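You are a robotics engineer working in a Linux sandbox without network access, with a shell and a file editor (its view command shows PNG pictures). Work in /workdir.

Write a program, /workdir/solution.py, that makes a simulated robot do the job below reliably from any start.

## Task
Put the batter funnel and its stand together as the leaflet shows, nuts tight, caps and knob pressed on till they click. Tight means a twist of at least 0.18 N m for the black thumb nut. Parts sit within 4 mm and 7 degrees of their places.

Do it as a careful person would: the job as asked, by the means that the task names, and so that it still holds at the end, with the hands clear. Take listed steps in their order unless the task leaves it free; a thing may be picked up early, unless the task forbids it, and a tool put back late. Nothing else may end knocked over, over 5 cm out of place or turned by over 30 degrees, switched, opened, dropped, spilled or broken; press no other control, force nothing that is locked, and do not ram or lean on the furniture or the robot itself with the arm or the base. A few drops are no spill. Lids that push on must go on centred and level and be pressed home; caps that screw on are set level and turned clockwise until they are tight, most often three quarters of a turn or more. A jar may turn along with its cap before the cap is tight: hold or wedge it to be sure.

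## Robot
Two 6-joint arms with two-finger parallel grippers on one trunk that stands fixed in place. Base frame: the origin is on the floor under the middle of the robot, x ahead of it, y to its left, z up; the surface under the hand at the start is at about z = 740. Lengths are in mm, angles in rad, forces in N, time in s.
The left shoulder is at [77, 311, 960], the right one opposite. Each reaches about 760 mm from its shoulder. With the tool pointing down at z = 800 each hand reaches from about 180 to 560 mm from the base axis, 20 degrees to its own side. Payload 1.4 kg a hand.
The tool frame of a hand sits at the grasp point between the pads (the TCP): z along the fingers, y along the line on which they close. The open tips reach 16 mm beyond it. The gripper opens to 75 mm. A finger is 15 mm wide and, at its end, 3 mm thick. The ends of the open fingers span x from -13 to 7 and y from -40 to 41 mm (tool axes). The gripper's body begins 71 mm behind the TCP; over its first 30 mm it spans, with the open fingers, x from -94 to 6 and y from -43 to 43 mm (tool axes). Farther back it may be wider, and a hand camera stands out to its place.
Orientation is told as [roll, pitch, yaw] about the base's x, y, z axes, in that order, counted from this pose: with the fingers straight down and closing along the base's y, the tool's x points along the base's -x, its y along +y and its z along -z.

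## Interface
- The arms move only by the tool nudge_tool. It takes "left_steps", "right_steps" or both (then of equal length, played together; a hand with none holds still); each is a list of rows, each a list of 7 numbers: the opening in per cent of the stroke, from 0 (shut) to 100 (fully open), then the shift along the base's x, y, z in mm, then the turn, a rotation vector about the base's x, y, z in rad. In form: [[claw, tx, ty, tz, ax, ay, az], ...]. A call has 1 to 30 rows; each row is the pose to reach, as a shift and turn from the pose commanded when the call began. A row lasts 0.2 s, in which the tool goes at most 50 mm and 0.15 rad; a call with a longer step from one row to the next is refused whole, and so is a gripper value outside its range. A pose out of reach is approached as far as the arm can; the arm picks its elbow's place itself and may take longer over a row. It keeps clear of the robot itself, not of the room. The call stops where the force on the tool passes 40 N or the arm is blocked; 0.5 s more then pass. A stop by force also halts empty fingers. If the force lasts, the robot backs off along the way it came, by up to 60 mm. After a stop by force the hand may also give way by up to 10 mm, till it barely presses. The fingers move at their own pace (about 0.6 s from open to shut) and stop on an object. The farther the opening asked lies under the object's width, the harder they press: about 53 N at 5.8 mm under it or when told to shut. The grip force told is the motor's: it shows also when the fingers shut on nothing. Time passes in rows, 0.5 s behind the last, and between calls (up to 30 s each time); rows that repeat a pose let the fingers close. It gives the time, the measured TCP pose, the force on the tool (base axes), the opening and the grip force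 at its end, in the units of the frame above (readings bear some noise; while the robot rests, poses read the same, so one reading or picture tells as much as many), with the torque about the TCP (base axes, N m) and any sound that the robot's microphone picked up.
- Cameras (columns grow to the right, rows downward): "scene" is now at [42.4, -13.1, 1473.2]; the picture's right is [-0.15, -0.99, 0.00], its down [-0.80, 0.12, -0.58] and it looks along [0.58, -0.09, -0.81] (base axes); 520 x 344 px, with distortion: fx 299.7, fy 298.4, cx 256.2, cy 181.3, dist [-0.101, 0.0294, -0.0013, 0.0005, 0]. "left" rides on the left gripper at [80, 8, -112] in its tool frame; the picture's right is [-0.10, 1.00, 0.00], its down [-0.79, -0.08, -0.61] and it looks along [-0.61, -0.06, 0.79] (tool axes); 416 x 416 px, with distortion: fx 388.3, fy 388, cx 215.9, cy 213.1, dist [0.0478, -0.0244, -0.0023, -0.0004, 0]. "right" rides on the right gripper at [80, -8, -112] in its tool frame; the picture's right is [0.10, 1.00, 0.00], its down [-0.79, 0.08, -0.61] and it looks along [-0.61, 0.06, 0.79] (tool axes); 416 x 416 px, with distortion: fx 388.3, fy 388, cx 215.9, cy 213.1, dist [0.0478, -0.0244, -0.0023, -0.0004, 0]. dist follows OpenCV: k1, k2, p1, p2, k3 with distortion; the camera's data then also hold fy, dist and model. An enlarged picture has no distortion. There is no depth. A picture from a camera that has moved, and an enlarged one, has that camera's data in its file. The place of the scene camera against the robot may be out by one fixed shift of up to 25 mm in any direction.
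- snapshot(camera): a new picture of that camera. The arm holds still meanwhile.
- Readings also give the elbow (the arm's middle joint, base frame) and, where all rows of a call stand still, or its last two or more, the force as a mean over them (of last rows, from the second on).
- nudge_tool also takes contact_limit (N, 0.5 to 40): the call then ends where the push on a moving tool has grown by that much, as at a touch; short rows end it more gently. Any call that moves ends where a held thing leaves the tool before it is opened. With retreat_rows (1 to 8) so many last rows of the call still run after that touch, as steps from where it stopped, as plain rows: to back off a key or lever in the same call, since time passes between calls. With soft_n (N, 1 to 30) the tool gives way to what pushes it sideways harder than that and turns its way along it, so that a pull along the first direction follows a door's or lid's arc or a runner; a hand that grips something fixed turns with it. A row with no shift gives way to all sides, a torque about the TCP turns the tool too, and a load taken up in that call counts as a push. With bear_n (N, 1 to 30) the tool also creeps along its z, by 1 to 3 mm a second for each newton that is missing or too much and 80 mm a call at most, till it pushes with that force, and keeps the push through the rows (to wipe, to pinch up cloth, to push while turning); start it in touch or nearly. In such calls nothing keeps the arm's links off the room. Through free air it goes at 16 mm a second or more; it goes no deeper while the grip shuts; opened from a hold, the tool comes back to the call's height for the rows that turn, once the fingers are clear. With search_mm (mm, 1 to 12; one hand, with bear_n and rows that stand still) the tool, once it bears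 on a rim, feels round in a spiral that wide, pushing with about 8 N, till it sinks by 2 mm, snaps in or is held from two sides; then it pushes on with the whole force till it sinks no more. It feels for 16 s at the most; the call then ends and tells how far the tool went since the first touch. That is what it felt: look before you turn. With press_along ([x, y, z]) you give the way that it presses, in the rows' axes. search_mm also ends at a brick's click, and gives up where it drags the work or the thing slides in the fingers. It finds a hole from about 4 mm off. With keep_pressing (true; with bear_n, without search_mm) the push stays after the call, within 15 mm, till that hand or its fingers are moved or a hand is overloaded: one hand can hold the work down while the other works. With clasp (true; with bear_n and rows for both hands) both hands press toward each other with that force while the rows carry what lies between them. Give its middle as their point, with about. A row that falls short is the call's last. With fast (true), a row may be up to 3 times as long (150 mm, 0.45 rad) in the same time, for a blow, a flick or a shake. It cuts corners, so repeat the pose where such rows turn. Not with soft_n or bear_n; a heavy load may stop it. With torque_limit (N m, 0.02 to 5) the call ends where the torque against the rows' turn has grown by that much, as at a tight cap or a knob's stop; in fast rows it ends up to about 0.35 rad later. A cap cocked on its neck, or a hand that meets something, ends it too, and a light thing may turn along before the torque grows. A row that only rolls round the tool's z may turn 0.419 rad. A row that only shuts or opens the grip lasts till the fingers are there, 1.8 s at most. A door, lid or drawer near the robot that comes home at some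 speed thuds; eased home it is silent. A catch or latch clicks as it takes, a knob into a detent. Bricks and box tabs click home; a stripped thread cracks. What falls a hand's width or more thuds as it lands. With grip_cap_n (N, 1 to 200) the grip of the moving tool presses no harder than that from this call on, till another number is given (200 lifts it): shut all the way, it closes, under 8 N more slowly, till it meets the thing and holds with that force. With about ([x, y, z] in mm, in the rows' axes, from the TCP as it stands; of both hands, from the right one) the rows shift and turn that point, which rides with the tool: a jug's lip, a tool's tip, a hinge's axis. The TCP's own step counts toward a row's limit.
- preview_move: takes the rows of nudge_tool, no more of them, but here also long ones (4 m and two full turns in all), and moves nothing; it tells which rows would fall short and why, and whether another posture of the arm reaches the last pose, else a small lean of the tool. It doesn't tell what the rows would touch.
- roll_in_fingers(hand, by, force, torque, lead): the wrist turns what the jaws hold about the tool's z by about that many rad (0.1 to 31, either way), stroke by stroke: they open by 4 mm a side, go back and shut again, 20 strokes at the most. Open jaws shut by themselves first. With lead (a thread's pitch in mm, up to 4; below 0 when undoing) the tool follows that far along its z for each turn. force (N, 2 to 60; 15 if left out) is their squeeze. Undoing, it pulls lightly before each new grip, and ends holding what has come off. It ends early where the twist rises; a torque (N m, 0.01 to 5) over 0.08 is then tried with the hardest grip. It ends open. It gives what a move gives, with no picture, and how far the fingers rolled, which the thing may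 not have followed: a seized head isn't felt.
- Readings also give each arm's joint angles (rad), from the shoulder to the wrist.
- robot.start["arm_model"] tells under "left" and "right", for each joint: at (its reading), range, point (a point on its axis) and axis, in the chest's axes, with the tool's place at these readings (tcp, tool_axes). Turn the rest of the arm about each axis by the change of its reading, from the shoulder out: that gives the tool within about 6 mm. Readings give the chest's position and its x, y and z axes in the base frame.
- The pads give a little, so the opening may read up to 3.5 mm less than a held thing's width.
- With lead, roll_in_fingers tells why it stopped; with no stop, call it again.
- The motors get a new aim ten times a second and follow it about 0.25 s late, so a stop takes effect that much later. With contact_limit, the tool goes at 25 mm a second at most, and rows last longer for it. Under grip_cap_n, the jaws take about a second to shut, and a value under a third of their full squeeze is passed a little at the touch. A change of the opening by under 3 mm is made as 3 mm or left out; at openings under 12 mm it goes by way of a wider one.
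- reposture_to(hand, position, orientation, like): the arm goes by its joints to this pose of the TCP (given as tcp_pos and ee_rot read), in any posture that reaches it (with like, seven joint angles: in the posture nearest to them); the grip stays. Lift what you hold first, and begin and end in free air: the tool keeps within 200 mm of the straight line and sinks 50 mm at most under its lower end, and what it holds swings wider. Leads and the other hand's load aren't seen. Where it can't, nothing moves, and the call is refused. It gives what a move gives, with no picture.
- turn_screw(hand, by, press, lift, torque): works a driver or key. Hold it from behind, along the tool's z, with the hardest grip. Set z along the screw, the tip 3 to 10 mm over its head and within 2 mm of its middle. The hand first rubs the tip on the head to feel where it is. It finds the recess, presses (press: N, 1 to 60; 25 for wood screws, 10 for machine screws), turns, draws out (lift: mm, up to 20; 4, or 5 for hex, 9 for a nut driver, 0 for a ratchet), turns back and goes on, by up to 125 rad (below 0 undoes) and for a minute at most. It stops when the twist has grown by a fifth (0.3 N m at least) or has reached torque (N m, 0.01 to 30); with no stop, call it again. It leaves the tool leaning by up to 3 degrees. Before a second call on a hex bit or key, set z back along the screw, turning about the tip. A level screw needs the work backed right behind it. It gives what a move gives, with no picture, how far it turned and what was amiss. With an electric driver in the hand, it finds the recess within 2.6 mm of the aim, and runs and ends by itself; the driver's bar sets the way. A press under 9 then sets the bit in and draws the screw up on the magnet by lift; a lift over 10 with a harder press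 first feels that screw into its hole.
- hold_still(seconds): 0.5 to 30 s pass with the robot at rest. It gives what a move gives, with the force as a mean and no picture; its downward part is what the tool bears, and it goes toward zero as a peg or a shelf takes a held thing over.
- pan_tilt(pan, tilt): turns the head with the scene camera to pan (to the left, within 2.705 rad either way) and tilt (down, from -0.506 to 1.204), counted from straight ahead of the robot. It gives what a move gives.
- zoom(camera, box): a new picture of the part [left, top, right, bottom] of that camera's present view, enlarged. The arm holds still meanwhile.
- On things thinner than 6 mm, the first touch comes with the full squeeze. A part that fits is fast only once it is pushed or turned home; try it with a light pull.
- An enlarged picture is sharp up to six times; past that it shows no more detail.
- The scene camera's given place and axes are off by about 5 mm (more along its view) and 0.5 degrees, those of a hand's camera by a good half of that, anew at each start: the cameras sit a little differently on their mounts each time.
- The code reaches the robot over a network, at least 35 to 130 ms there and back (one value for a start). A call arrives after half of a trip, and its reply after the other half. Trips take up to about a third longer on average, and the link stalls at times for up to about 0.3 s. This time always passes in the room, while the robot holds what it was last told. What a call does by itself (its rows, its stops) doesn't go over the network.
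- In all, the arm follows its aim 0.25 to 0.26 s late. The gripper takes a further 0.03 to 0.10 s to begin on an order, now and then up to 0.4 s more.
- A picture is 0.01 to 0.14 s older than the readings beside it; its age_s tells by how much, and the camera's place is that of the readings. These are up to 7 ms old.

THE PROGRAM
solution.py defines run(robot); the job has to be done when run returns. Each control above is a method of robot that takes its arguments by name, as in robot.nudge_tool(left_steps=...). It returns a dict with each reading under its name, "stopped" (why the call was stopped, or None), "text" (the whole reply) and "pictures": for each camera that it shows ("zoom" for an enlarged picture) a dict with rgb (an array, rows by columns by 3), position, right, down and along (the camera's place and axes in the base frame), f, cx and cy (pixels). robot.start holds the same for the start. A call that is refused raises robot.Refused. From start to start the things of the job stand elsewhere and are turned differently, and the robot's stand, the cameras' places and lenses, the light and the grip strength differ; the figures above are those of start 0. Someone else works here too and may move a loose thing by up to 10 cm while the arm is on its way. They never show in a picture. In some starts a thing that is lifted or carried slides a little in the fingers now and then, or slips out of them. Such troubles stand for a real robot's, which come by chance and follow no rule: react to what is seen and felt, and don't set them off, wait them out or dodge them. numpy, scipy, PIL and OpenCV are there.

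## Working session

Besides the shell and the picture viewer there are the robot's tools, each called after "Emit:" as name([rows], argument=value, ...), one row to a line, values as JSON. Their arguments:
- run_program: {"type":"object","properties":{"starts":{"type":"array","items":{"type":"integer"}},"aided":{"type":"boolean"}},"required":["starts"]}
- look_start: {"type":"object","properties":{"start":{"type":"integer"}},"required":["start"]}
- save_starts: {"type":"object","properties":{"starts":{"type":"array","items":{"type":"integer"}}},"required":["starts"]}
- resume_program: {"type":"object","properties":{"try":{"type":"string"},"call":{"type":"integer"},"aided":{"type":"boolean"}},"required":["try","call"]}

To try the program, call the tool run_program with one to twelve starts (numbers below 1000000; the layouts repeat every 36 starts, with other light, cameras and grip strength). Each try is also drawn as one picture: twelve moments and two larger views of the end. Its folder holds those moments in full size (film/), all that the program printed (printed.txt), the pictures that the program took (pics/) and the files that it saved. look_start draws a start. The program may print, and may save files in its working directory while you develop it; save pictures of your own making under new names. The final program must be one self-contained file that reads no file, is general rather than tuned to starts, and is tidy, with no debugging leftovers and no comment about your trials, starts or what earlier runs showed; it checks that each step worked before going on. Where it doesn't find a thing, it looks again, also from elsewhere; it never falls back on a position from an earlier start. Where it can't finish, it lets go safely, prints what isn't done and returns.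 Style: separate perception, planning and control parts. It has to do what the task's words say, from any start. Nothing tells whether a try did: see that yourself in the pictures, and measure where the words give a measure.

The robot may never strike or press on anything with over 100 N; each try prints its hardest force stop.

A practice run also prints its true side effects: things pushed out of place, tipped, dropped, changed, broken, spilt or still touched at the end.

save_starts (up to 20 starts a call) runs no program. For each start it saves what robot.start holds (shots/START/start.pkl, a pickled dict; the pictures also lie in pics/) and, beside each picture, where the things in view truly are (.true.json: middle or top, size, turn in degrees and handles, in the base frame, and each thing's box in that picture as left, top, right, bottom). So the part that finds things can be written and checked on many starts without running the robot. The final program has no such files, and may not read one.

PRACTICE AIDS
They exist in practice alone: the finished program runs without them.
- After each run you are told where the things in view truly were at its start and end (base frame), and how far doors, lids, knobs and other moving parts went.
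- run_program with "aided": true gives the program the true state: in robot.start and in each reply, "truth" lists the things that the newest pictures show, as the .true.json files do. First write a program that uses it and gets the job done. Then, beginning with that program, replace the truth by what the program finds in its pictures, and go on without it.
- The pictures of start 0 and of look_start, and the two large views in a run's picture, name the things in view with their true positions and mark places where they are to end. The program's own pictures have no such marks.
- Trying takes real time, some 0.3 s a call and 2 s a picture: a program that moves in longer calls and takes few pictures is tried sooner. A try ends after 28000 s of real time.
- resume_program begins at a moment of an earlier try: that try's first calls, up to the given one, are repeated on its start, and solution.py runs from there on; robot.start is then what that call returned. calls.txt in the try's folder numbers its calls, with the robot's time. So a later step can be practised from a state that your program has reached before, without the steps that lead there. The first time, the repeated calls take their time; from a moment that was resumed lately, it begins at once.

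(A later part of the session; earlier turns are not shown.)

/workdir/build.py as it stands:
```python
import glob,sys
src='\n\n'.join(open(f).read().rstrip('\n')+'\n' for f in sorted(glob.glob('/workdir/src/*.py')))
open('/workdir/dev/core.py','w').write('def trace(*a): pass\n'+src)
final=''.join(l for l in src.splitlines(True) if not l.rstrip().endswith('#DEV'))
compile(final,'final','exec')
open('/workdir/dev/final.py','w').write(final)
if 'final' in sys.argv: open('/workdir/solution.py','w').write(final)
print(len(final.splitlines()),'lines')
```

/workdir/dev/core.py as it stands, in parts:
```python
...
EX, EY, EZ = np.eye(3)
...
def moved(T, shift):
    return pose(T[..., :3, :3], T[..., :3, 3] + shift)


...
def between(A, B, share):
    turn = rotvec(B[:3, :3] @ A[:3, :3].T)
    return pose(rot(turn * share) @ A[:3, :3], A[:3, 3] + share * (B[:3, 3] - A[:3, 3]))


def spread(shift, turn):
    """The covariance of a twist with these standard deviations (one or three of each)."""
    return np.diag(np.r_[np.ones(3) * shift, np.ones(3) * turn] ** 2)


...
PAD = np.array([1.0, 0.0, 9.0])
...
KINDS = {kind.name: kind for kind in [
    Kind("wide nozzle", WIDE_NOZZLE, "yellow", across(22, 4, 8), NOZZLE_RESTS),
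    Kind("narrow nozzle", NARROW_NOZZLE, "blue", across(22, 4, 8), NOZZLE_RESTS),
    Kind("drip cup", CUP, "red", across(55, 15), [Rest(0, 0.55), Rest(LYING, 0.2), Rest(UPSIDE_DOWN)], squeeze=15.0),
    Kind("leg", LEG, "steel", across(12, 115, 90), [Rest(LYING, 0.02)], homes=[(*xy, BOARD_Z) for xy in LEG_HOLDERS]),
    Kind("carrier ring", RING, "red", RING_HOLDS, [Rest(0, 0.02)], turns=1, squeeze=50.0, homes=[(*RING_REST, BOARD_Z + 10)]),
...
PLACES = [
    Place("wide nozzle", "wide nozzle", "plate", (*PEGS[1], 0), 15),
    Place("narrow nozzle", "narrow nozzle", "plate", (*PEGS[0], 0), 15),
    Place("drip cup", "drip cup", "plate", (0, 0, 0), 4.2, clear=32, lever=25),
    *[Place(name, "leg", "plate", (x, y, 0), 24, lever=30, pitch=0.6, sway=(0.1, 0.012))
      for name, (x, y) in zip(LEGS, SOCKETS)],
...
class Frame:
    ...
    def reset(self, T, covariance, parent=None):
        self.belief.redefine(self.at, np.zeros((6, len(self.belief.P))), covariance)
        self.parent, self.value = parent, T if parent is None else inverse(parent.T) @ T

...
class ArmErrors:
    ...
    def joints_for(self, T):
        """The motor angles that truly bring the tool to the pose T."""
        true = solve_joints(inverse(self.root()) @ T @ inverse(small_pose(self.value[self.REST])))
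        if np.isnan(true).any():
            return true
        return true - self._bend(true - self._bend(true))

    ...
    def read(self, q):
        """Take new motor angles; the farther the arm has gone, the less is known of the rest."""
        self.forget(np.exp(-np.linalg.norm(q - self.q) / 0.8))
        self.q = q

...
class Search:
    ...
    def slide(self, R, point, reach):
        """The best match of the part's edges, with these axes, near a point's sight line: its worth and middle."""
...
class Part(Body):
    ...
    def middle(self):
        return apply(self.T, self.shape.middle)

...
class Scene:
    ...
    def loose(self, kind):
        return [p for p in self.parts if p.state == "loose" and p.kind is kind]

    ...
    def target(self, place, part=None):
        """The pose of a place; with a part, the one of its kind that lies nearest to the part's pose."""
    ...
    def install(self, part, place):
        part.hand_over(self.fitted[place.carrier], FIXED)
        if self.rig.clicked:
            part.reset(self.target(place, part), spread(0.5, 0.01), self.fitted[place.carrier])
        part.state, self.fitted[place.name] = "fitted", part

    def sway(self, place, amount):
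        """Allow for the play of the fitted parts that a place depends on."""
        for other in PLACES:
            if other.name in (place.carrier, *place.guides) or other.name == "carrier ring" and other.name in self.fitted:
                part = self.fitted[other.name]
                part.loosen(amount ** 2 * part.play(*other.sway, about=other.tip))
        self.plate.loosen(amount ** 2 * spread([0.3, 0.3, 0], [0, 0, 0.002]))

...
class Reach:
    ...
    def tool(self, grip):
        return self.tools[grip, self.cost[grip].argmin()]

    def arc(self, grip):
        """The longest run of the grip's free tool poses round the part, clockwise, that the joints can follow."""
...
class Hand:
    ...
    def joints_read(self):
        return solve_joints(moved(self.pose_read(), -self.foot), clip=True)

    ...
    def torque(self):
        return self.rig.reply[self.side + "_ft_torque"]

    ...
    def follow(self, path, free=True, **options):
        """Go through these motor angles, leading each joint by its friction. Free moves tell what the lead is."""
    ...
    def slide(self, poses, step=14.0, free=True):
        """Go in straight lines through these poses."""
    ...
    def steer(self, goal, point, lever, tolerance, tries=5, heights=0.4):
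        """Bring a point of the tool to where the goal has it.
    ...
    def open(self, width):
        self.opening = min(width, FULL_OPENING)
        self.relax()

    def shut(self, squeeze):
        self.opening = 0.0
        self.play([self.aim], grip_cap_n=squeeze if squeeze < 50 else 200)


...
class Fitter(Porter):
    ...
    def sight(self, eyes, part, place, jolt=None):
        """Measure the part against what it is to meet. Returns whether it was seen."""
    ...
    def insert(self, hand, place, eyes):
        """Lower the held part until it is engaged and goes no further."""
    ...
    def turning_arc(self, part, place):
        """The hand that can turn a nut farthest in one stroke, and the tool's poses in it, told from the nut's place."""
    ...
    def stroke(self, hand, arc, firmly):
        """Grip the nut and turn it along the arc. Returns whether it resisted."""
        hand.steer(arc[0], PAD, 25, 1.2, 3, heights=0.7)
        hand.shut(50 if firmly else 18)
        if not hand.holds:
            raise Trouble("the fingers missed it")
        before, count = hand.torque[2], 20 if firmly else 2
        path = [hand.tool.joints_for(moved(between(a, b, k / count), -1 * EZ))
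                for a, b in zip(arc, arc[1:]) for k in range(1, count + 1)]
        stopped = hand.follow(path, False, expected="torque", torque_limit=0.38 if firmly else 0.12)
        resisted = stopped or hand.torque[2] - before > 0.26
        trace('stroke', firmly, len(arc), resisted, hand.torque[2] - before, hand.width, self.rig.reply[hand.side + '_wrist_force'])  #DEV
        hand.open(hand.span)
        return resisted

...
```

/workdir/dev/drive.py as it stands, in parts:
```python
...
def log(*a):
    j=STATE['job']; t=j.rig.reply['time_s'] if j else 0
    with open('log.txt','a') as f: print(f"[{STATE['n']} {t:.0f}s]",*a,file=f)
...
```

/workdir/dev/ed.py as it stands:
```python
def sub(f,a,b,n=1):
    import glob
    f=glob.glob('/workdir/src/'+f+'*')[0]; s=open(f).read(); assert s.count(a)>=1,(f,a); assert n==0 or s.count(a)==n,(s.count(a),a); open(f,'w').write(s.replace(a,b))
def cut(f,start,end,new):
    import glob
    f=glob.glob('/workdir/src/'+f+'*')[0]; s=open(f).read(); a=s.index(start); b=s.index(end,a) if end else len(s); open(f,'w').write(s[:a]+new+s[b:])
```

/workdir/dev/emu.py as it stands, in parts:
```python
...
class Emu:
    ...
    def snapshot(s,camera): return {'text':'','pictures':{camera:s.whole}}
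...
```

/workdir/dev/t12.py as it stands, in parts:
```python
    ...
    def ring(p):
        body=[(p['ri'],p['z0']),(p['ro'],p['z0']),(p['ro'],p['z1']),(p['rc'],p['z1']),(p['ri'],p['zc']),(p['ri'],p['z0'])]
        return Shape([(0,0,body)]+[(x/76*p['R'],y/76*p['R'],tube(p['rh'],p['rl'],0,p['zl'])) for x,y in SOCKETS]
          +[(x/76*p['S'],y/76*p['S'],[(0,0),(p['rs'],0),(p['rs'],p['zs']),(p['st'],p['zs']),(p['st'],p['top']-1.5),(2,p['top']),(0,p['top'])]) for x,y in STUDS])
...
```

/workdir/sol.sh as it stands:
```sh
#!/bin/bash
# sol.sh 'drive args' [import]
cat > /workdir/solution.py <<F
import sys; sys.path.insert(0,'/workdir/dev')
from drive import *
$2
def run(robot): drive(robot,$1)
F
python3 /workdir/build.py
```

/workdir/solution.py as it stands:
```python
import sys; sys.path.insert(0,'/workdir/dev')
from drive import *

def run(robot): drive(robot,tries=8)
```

```bash
cd /workdir; for s in 40 42 11 17; do echo "--- $s"; tail -7 runs/044_start$s/log.txt | grep -v "^ *[~^]*$" | cut -c1-170 | tail -5;  grep -E "=====|TROUBLE|MEND|heard|STOPPED" runs/044_start$s/log.txt | tail -7 | sed -E 's/ [0-9]+s\]/]/' | cut -c1-100; done
```

```text
--- 40
  File "/workdir/dev/drive.py", line 93, in drive
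    if job.rig.popped: log('MEND'); job.mend()
  File "/workdir/dev/core.py", line 2950, in mend
    raise Trouble("a cap has popped off and doesn't click on again")
core.Trouble: a cap has popped off and doesn't click on again
[929] TEXT heard: snap
[934] TEXT heard: pop
[937] TEXT heard: snap
[939] MEND
[996] STOPPED stopped in row 10 (right hand): the arm was blocked (hand on something outside); the c
[1019] STOPPED stopped in row 8 (right hand): the arm was blocked (hand on something outside); the c
    if job.rig.popped: log('MEND'); job.mend()
--- 42
  File "/workdir/dev/drive.py", line 93, in drive
    if job.rig.popped: log('MEND'); job.mend()
  File "/workdir/dev/core.py", line 2950, in mend
    raise Trouble("a cap has popped off and doesn't click on again")
core.Trouble: a cap has popped off and doesn't click on again
[1156] TROUBLE right thumb nut this grip doesn't reach its place
[1156] TROUBLE right thumb nut this grip doesn't reach its place
[1298] STOPPED stopped in row 3 (right hand): the torque grew by the amount asked; the commanded pos
[1304] STOPPED stopped in row 29 (right hand): the torque grew by the amount asked; the commanded po
[1312] TEXT heard: pop
[1316] MEND
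    if job.rig.popped: log('MEND'); job.mend()
--- 11
    self.follow(path, free)
  File "/workdir/dev/core.py", line 2164, in follow
    trace('follow', self.side, free, q0, lead, way, path[-1], self.aim, self.tool.q, len(path))  #DEV
IndexError: list index out of range
[169] ===== drip cup
[212] ===== far leg
[269] ===== left leg
[311] ===== right leg
[364] ===== carrier ring
[413] ===== cap on the far leg
[457] TEXT heard: snap
--- 17
  File "/workdir/dev/drive.py", line 93, in drive
    if job.rig.popped: log('MEND'); job.mend()
  File "/workdir/dev/core.py", line 2950, in mend
    raise Trouble("a cap has popped off and doesn't click on again")
core.Trouble: a cap has popped off and doesn't click on again
[1588] ===== spring
[1634] ===== bridge
[1674] ===== left thumb nut
[1805] STOPPED stopped in row 7 (left hand): the torque grew by the amount asked; the commanded pose
[1819] TEXT heard: pop
[1823] MEND
    if job.rig.popped: log('MEND'); job.mend()
```

```bash
cd /workdir && grep -A14 Traceback runs/044_start11/log.txt | grep -E "File|self\." | cut -c1-120 | tail -8; grep -E "plan|press|down|entered" runs/044_start11/log.txt | tail -5 | cut -c1-130; for s in 17 40; do echo "--- $s"; sed -n '/===== left thumb/,$p' runs/044_start$s/log.txt | grep -E "arc|stroke True|stroke False . True|stroke False .. True|MEND|heard|STOPPED|verify|press|land|TROUBLE" | sed -E 's/ [0-9]+s\]/]/; s/stopped in row//; s/; the commanded.*//' | cut -c1-110 | awk '!/land/' | head -34; done
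```

```text
  File "/workdir/dev/drive.py", line 89, in drive
  File "/workdir/dev/core.py", line 2926, in complete
    self.seat(place)
  File "/workdir/dev/core.py", line 2864, in seat
    self.back_off(hand)
  File "/workdir/dev/core.py", line 2636, in back_off
  File "/workdir/dev/core.py", line 2189, in slide
    self.follow(path, free)
[408 389s] down [0.1 0.1 1.1 0. ] [4.4, -2.9, 5.1]
[420 393s] plan cap right 15.39 30.0 14.0 1.0 True [-40.4 158.9 758.8] 0.0
[453 437s] entered [-1.5 -0.4  2.9  0. ]
[456 438s] down [0.2 0.4 2.8 0. ] [-6.7, -3.9, -1.1]
[457 442s] press 17 True [-4.5, -2.3, -2.0]
--- 17
[1719] verify left thumb nut [-0.1 -0.1  7.   0. ]
[1719] arc left 12 0.35
[1805] STOPPED  7 (left hand): the torque grew by the amount asked
[1805] stroke False 12 True -0.03 24.1 [-1.2, 1.0, 0.3]
[1812] stroke True 4 True 0.38 23.6 [-2.2, 0.3, -0.5]
[1819] TEXT heard: pop
[1819] stroke True 4 True 0.74 24.0 [-1.0, -1.1, -0.2]
[1823] verify left thumb nut [-2.9 -0.4 -0.5  0. ]
[1823] MEND
[1828] verify cap on the far leg [-0.2 -0.3  0.5  0. ]
[1834] verify cap on the left leg [-0.2 -0.5  0.7  0. ]
[1840] verify cap on the right leg [ 0.7 -0.2  0.5  0. ]
[1845] verify cap on the left leg [-0.4 -1.3 -0.2  0. ]
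[1854] press 28 False [0.3, -1.5, 2.9]
[1858] verify cap on the left leg [-0.3 -0.3  0.6  0. ]
[1868] press 33 False [-0.5, 0.6, 2.1]
[1872] verify cap on the left leg [-0.5 -0.2  0.7  0. ]
[1877] press 36 False [0.9, -0.3, 1.5]
    if job.rig.popped: log('MEND'); job.mend()
--- 40
[800] verify left thumb nut [0.3 0.3 6.6 0. ]
[800] arc left 9 0.7
[921] STOPPED  2 (left hand): the torque grew by the amount asked
[921] stroke False 9 True -0.05 24.6 [-2.5, 4.3, -0.6]
[928] TEXT heard: pop, pop
[928] stroke True 4 True 0.55 24.1 [-2.8, 0.5, 0.4]
[929] TEXT heard: snap
[934] TEXT heard: pop
[935] stroke True 4 True 0.35 23.8 [-5.8, 3.8, 0.9]
[937] TEXT heard: snap
[939] verify left thumb nut [-0.2 -0.1  1.1  0. ]
[939] MEND
[944] verify cap on the far leg [-0.6 -0.6  0.6  0. ]
[950] verify cap on the left leg [-0.  -0.2  0.2  0. ]
[956] verify cap on the right leg [-0.   0.3  0.4  0.1]
[960] verify cap on the far leg [-0.5 -0.5  1.   0. ]
[985] press 28 False [-3.8, -1.4, -1.1]
[989] verify cap on the far leg [-0.3 -0.4  1.   0. ]
[996] STOPPED  10 (right hand): the arm was blocked (hand on something outside)
[996] press 33 False [-0.2, 0.4, 3.2]
[1000] verify cap on the far leg [-0.6  0.1  1.1  0. ]
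[1019] STOPPED  8 (right hand): the arm was blocked (hand on something outside)
[1019] press 36 False [1.5, 0.9, 5.4]
[1026] verify cap on the left leg [ 0.  -0.   0.2  0. ]
[1032] press 28 False [0.7, 0.3, 1.8]
[1036] verify cap on the left leg [-0.1 -0.1  0.3  0. ]
[1048] press 33 False [0.2, 0.1, 1.2]
[1052] verify cap on the left leg [ 0.  -0.1  0.1  0. ]
[1057] press 36 False [-0.7, -0.3, 0.5]
    if job.rig.popped: log('MEND'); job.mend()
```

```bash
cd /workdir; ls runs/044_start17/ck | tail -4; cat > dev/h_nut.py <<'E'
from drive import *
def hook(job):
    r=job.rig.robot.r; rep=r.snapshot(camera='scene')
    for t in rep['truth']:
        if 'nut' in t['name'] or 'cap' in t['name']: log(t)
    log(r.hold_still(seconds=1)['text'][:900])
E
./sol.sh "resume='044_start17/ck/*_14.pkl',hook=hook" "from h_nut import hook"
```

```text
1520_11.pkl
1588_12.pkl
1634_13.pkl
1674_14.pkl
2950 lines
```

Emit:
resume_program(try="044_start17", call=1820, aided=true)

```text
start 17: the program ran to its end; ended at 1722 s after 2 calls; force stops 0; side effects: none; picture: runs/045_start17/film.png
truly, at the start (base frame, mm): stand leg middle [510.0, 405.0, 828.0], turned -90.0 degrees; stand leg middle [510.0, 347.0, 828.0], turned -90.0 degrees; stand leg middle [510.0, 289.0, 828.0], turned -90.0 degrees; drip cup middle [499.0, 230.0, 763.0], turned 103.0 degrees; narrow nozzle middle [281.0, -162.0, 763.0], turned -80.0 degrees; wide nozzle middle [459.0, -124.0, 763.0], turned 7.0 degrees; carrier ring middle [363.0, 330.0, 785.0], turned -90.0 degrees; steel batter funnel middle [491.0, -325.0, 815.0], turned -180.0 degrees; valve rod middle [500.0, -135.0, 832.0], turned -90.0 degrees; valve spring middle [339.0, -226.0, 765.0], turned 143.0 degrees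; valve bridge middle [327.0, -369.0, 760.0], turned 102.0 degrees; leg cap middle [381.0, 189.0, 759.0], turned 139.0 degrees; leg cap middle [228.0, -25.0, 759.0], turned 108.0 degrees; leg cap middle [257.0, 288.0, 759.0], turned 180.0 degrees; black thumb nut middle [270.0, -250.0, 759.0], turned -90.0 degrees; black thumb nut middle [239.0, -380.0, 759.0], turned -65.0 degrees
truly, at the end (base frame, mm): stand leg middle [330.0, 73.0, 842.0], turned -155.0 degrees; stand leg middle [332.0, -35.0, 842.0], turned -154.0 degrees; stand leg middle [461.0, 21.0, 842.0], turned -121.0 degrees; drip cup middle [385.0, 19.0, 777.0], turned 118.0 degrees; narrow nozzle middle [287.0, 44.0, 777.0], turned -67.0 degrees; wide nozzle middle [287.0, -5.0, 777.0], turned -67.0 degrees; carrier ring middle [393.0, 20.0, 925.0], turned -89.0 degrees; steel batter funnel middle [384.0, 20.0, 866.0], turned -89.0 degrees; valve rod middle [384.0, 20.0, 885.0], turned -57.0 degrees; valve bridge middle [384.0, 20.0, 925.0], turned -89.0 degrees; leg cap middle [461.0, 22.0, 916.0], turned 159.0 degrees; leg cap middle [333.0, -35.0, 916.0], turned 30.0 degrees; leg cap middle [330.0, 72.0, 916.0], turned -170.0 degrees; black thumb nut middle [239.0, -380.0, 759.0], turned -65.0 degrees; valve knob middle [330.0, -175.0, 763.0], turned -160.0 degrees; enamel foot plate middle [372.0, 20.0, 771.0], turned -90.0 degrees
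```

```bash
cd /workdir; cut -c1-330 runs/045_start17/log.txt | head -24
```

```text
[1674 1387s] RESUMED /workdir/runs/044_start17/ck/1674_14.pkl
[1674 1387s] {'name': 'leg cap', 'centre': [461.0, 22.0, 916.0], 'size': [18.0, 18.0, 14.0], 'yaw': 159.0, 'tilt': 0, 'foot_top_z': [909.0, 923.0]}
[1674 1387s] {'name': 'leg cap', 'centre': [333.0, -35.0, 916.0], 'size': [18.0, 18.0, 14.0], 'yaw': 30.0, 'tilt': 1, 'foot_top_z': [909.0, 924.0]}
[1674 1387s] {'name': 'leg cap', 'centre': [330.0, 72.0, 916.0], 'size': [18.0, 18.0, 14.0], 'yaw': -170.0, 'tilt': 1, 'foot_top_z': [909.0, 924.0]}
[1674 1387s] {'name': 'black thumb nut', 'centre': [383.0, 96.0, 945.0], 'size': [26.0, 26.0, 14.0], 'yaw': -88.0, 'tilt': 0, 'foot_top_z': [938.0, 952.0]}
[1674 1387s] {'name': 'black thumb nut', 'centre': [239.0, -380.0, 759.0], 'size': [26.0, 26.0, 14.0], 'yaw': -65.0, 'tilt': 0, 'foot_top_z': [752.0, 766.0]}
[1674 1387s] time_s: 1722.2
left_tcp_pos: [389.7, 82.3, 970.2]
left_ee_rot: [0.028, -0.476, -0.999]
left_wrist_force: [-1.3, 0.3, -0.9]
left_mean force: [-0.83, 0.33, -1.27]
left_ft_torque: [0.01, -0.06, 0.03]
left_grip_width: 38.9
left_gripper_force: 0.1
left_joint angles: [0.553, 0.211, 0.0, 1.651, 0.833, 1.398, -0.4]
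left_elbow: [124.1, 259.9, 1218.1]
right_tcp_pos: [272.8, -497.2, 1035.9]
right_ee_rot: [-0.007, -0.304, -0.74]
right_wrist_force: [-0.4, -0.7, -0.1]
right_mean force: [0.26, -0.11, 0.08]
right_ft_torque: [0.0, 0.0, -0.04]
right_grip_width: 75.0
right_gripper_force: 0.1
right_joint angles: [-0.744, -0.023, 0.0, 1.616, 1.244, 1.578, -0.003]
```

```bash
cd /workdir
cat > dev/h_nut.py <<'E'
from drive import *
def adopt(job):
    rig=job.rig; rig.reply=rig.robot.start
    for h in rig.hands: h.tool.read(h.joints_read()); h.aim=h.tool.q; h.opening=h.width
    place=PLACES[14]; nut=max(job.scene.loose(KINDS['thumb nut']),key=lambda p:p.middle[1]); nut.reset(job.scene.target(place),spread(1.,.01)); rig.clicked=False; job.scene.install(nut,place)
    job.scene.sway(place,1.); job.sight([rig.hands[0],rig],nut,place); return place,nut
def truth(job):
    T=job.rig.robot.r.snapshot(camera='scene')['truth']+job.rig.robot.r.snapshot(camera='left')['truth']
    nut=[t for t in T if 'nut' in t['name'] and t['centre'][2]>900][0]; ring=[t for t in T if 'ring' in t['name'] and 'carrier' in t['name']][0]
    return nut['yaw']-ring['yaw'],ring['yaw'],ring['centre'][:2]
def hook(job):
    place,nut=adopt(job); scene=job.scene; hand,arc=job.turning_arc(nut,place); log('truth',*truth(job))
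    rn=lambda: moved(arc,[*nut.middle[:2],scene.target(place)[2,3]])
    def goto(k):
        here=(arc[:,:3,:3]*hand.T[:3,:3]).sum((1,2)).argmax(); hand.slide(rn()[np.linspace(here,k,abs(here-k)+1,dtype=int)],30); scene.sway(place,.5); job.sight([hand],nut,place); hand.steer(rn()[k],PAD,25,1.2,3,heights=.7)
    def path(a,count): return [hand.tool.joints_for(moved(between(x,y,k/count),-1*EZ)) for x,y in zip(a,a[1:]) for k in range(1,count+1)]
    def loosen():
        goto(10); hand.shut(50); hand.follow(path(rn()[10:0:-1],3),False); hand.open(hand.span); log('loosened',*truth(job))
    loosen(); goto(0); hand.shut(50); t0=hand.torque[2]
    P=path(rn(),6)
    for k in range(0,len(P),3):
        hand.follow(P[k:k+3],False); log('curve',k,round(hand.torque[2],2),job.rig.reply[hand.side+'_wrist_force'],*truth(job))
        if hand.torque[2]>.5: break
    hand.open(hand.span); log('open',*truth(job))
    for L in (.22,.27,.32):
        loosen()
        for _ in range(3):
            goto(0); r=job.stroke(hand,rn(),False); log('light',r,*truth(job))
            if r: break
        for _ in range(3):
            goto(4); hand.shut(50); t0=hand.torque[2]; s=hand.follow(path(rn()[4:8],10),False,expected='torque',torque_limit=L); t1=hand.torque[2]; hand.open(hand.span); log('firm',L,s,t0,t1,*truth(job))
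E
./sol.sh "resume='044_start17/ck/*_14.pkl',hook=hook" "from h_nut import hook"
```

```text
2950 lines
```

Emit:
resume_program(try="044_start17", call=1820, aided=true)

```text
start 17: the program ran to its end; ended at 1930 s after 203 calls; force stops 0; side effects: none; picture: runs/046_start17/film.png
truly, at the start (base frame, mm): stand leg middle [510.0, 405.0, 828.0], turned -90.0 degrees; stand leg middle [510.0, 347.0, 828.0], turned -90.0 degrees; stand leg middle [510.0, 289.0, 828.0], turned -90.0 degrees; drip cup middle [499.0, 230.0, 763.0], turned 103.0 degrees; narrow nozzle middle [281.0, -162.0, 763.0], turned -80.0 degrees; wide nozzle middle [459.0, -124.0, 763.0], turned 7.0 degrees; carrier ring middle [363.0, 330.0, 785.0], turned -90.0 degrees; steel batter funnel middle [491.0, -325.0, 815.0], turned -180.0 degrees; valve rod middle [500.0, -135.0, 832.0], turned -90.0 degrees; valve spring middle [339.0, -226.0, 765.0], turned 143.0 degrees; valve bridge middle [327.0, -369.0, 760.0], turned 102.0 degrees; leg cap middle [381.0, 189.0, 759.0], turned 139.0 degrees; leg cap middle [228.0, -25.0, 759.0], turned 108.0 degrees; leg cap middle [257.0, 288.0, 759.0], turned 180.0 degrees; black thumb nut middle [270.0, -250.0, 759.0], turned -90.0 degrees; black thumb nut middle [239.0, -380.0, 759.0], turned -65.0 degrees
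truly, at the end (base frame, mm): stand leg middle [331.0, 73.0, 842.0], turned -157.0 degrees; stand leg middle [331.0, -34.0, 842.0], turned -167.0 degrees; drip cup middle [385.0, 19.0, 777.0], turned 118.0 degrees; narrow nozzle middle [287.0, 44.0, 777.0], turned -67.0 degrees; wide nozzle middle [287.0, -5.0, 777.0], turned -67.0 degrees; carrier ring middle [393.0, 20.0, 925.0], turned -90.0 degrees; steel batter funnel middle [385.0, 19.0, 866.0], turned -91.0 degrees; valve rod middle [385.0, 19.0, 885.0], turned -58.0 degrees; valve spring middle [386.0, 19.0, 916.0], turned 159.0 degrees; valve bridge middle [385.0, 19.0, 925.0], turned -91.0 degrees; leg cap middle [461.0, 20.0, 918.0], turned 153.0 degrees; leg cap middle [331.0, -34.0, 916.0], turned 16.0 degrees; leg cap middle [331.0, 73.0, 916.0], turned -172.0 degrees; black thumb nut middle [385.0, 96.0, 945.0], turned -70.0 degrees; black thumb nut middle [239.0, -380.0, 759.0], turned -65.0 degrees; valve knob middle [330.0, -175.0, 763.0], turned -160.0 degrees
```

```bash
cd /workdir; grep -vE "look|steer|STOPPED" runs/046_start17/log.txt | sed -E 's/^\[[0-9]+ [0-9]+s\]//; s/\.0([],])/\1/g' | cut -c1-120 | head -70
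```

```text
 RESUMED /workdir/runs/044_start17/ck/1674_14.pkl
 arc left 12 0.35
 truth 1.0 -89.0 [393, 20]
 loosened 132.0 -90.0 [394, 20]
 curve 0 -0.02 [3.7, -3.6, 2.9] 124.0 -90.0 [391, 21]
 curve 3 0.1 [3.4, -4.1, 2.6] 118.0 -91.0 [391, 21]
 curve 6 0.08 [3.7, -4.2, 2.4] 110.0 -91.0 [391, 21]
 curve 9 0.06 [2, -2.6, 0.9] 103.0 -91.0 [392, 21]
 curve 12 0.07 [3.4, -2.8, 2.5] 97.0 -92.0 [392, 21]
 curve 15 0.09 [3, -1.7, 2] 89.0 -92.0 [392, 21]
 curve 18 0.04 [2.8, -2.7, 2.3] 82.0 -92.0 [392, 20]
 curve 21 0.05 [2.7, -2, 1.1] 74.0 -92.0 [392, 20]
 curve 24 0.14 [3.2, -3.2, 1.5] 67.0 -92.0 [392, 20]
 curve 27 0.09 [2.9, -1.6, 0.8] 61.0 -93.0 [392, 20]
 curve 30 0.14 [-3.5, 0.2, -1] 53.0 -93.0 [393, 19]
 curve 33 0.18 [-2.2, 1.7, -1.9] 47.0 -94.0 [393, 18]
 curve 36 0.3 [-0.3, -0.9, -1.8] 40.0 -94.0 [393, 18]
 curve 39 0.38 [-1.2, -1.3, -1.5] 34.0 -95.0 [393, 18]
 curve 42 0.41 [-2.9, 0.9, -1.5] 27.0 -95.0 [393, 18]
 curve 45 0.49 [-3.7, 0.7, -3.1] 20.0 -95.0 [393, 18]
 curve 48 0.5 [-2.6, 0.7, -2.6] 16.0 -95.0 [393, 18]
 curve 51 0.35 [-3.5, 1, -1.3] 16.0 -95.0 [393, 18]
 curve 54 0.43 [-2.3, 0.6, -1] 16.0 -95.0 [393, 18]
 curve 57 0.59 [-2.6, 0.5, -2.4] 11.0 -95.0 [393, 18]
 open 11.0 -90.0 [394, 20]
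 loosened 133.0 -90.0 [393, 20]
 stroke False 12 True -0.19 24.3 [1.8, -1.1, 2.8]
 light True 39.0 -90.0 [393, 20]
 firm 0.22 True 0.0 0.04 38.0 -90.0 [394, 20]
 firm 0.22 True -0.02 0.06 38.0 -90.0 [394, 20]
 firm 0.22 True -0.03 0.07 39.0 -91.0 [393, 19]
 loosened 172.0 -90.0 [393, 20]
 stroke False 12 True 0.02 24.1 [0.4, -0.2, -1.5]
 light True 46.0 -91.0 [393, 20]
 firm 0.27 True -0.01 0.01 24.0 -90.0 [394, 20]
 firm 0.27 True -0.04 0.06 23.0 -91.0 [394, 21]
 firm 0.27 True 0.0 0.04 23.0 -91.0 [394, 21]
 loosened 156.0 -89.0 [393, 20]
 stroke False 12 True -0.07 24.5 [1.1, -0.6, 0.9]
 light True 46.0 -90.0 [393, 20]
 firm 0.32 False -0.06 0.33 22.0 -90.0 [394, 20]
 firm 0.32 True -0.07 0.03 21.0 -90.0 [393, 20]
 firm 0.32 True -0.05 0.07 20.0 -90.0 [393, 20]
```

```bash
cd /workdir
python3 - <<'E'
import sys; sys.path.insert(0,'/workdir/dev')
from ed import *
sub('j_','20 if firmly else 2','9 if firmly else 2')
sub('j_','torque_limit=0.38 if firmly','torque_limit=0.25 if firmly')
E
sed -n '/===== funnel/,$p' runs/044_start12/log.txt | grep -E "plan|grip|TROUBLE|ident.*OK|ident.* [lr] |TEXT|set down|jolt|entered" | sed -E 's/ [0-9]+s\]/]/' | cut -c1-150 | head -24; sed -n '/===== wide/,/===== narrow/p' runs/044_start17/log.txt | grep -E "plan|grip|TROUBLE|entered|down" | sed -E 's/ [0-9]+s\]/]/' | cut -c1-100 | head -16; ls runs/044_start{10,42,12,9}/ck | grep _t | tr '\n' ' '
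```

```text
[1000] plan funnel right 6.82 40.0 14.0 1.0 True [  63.9 -311.4  815. ] 0.0
[1002] ident 494 r funnel OK [  64.9 -313.9  814.8] [nel 1 e0.83 c0.67 g0.33 m0.8607]
[1008] grip 3.1 50.3
[1012] TROUBLE funnel stopped in row 6 (right hand): the held thing left the tool; the commanded pose is now the measured one
[1042] ident 507 head funnel OK [-148.9 -274.6  815.2] [nel 1 e0.55 c0.49 g0.97 m0.554] [nel 60 e0.57 c0.35 g0.97 m0.5482]
[1046] ident 511 head thumb nut OK [ 151.5 -306.1  759.1] [nut 0 e0.84 c0.89 g3.62 m3456] [nut 179 e0.56 c0.82 g3.01 m2583]
[1046] plan funnel right 6.77 40.0 14.0 1.0 True [-148.9 -274.6  815.1] 1.0
[1048] ident 512 r funnel OK [-152.7 -273.1  807.5] [nel 2 e0.47 c0.20 g0.24 m0.4882]
[1059] grip 0.0 38.3
[1062] TROUBLE funnel the fingers missed it
[1066] plan funnel right 6.76 39.0 14.0 1.0 True [-145.1 -274.5  807.8] 1.0
[1068] ident 518 r funnel no [-144.4 -271.6  807.9] [nel 5 e0.35 c0.25 g0.32 m0.3661]
[1068] TROUBLE funnel it isn't where it was seen
[1096] ident 530 head funnel OK [-134.2 -275.6  790.7] [nel 57 e0.59 c0.56 g0.99 m0.5664] [nel 1 e0.53 c0.31 g0.97 m0.5279]
[1097] plan funnel right 6.77 17.0 14.0 1.0 True [-134.2 -275.6  790.7] 57.0
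[1099] ident 532 r funnel no [-140.8 -271.6  794.3] [nel 62 e0.36 c0.00 g0.43 m0.3705]
[1099] TROUBLE funnel it isn't where it was seen
[1127] ident 544 head funnel OK [-141.3 -278.9  795.8] [nel 58 e0.61 c0.48 g0.97 m0.5896] [nel 2 e0.58 c0.40 g0.97 m0.5758]
[1128] plan funnel right 6.75 18.0 14.0 1.0 True [-141.3 -278.9  795.7] 58.0
[1130] ident 546 r funnel no [-145.9 -281.3  792. ] [nel 63 e0.30 c0.24 g0.49 m0.3118]
[1130] TROUBLE funnel it isn't where it was seen
[1158] ident 558 head funnel OK [-147.6 -275.7  815. ] [nel 2 e0.61 c0.43 g0.98 m0.6071] [nel 56 e0.63 c0.22 g0.97 m0.6059]
[1159] plan funnel right 6.77 41.0 14.0 1.0 True [-147.6 -275.7  815. ] 2.0
[1161] ident 560 r funnel no [-150.9 -271.5  808.4] [nel 1 e0.42 c0.14 g0.27 m0.4369]
[77] plan wide nozzle right 9.14 0.0 14.0 1.0 True [  73.7 -144.9  763.2] 0.0
[93] grip 19.4 26.5
[108] entered [2.  2.6 7.5 0. ]
[111] down [2.2 2.8 4.3 0. ] [2.8, 2.7, 6.6]
[114] down [2.8 2.9 4.1 0. ] [4.1, 4.3, 9.1]
[117] down [3.2 2.4 3.6 0. ] [2.0, 3.6, 12.0]
[129] entered [-1.7  1.2 18.6  0. ]
[141] entered [ 0.8 -1.2 18.4  0. ]
[150] entered [2.1 1.4 6.3 0. ]
[153] down [2.5 2.6 3.7 0. ] [-1.6, -0.6, 6.3]
[156] down [1.3 3.5 4.5 0. ] [3.1, 3.7, 8.1]
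[159] down [1.3 3.5 4.5 0. ] [3.6, 4.6, 9.8]
[168] entered [-1.2 -3.2 18.5  0. ]
[180] entered [1.3 3.5 3.7 0. ]
[183] down [1.8 5.  4.9 0. ] [2.2, 1.7, 9.8]
[186] down [1.4 5.2 5.  0. ] [0.4, -0.9, 10.3]
0455_t.pkl 0819_t.pkl 0871_t.pkl 0877_t.pkl 0883_t.pkl 0889_t.pkl 0895_t.pkl 0901_t.pkl 0907_t.pkl 0913_t.pkl 0216_t.pkl 0351_t.pkl 0654_t.pkl 1012_t.pkl 1062_t.pkl 1068_t.pkl 1099_t.pkl 1130_t.pkl 1161_t.pkl 1192_t.pkl 1223_t.pkl 0457_t.pkl 0485_t.pkl 0516_t.pkl 0810_t.pkl 0852_t.pkl 0922_t.pkl 1156_t.pkl 0565_t.pkl 0570_t.pkl 0863_t.pkl 0883_t.pkl 0898_t.pkl 0947_t.pkl 0958_t.pkl 1150_t.pkl 1262_t.pkl 
```

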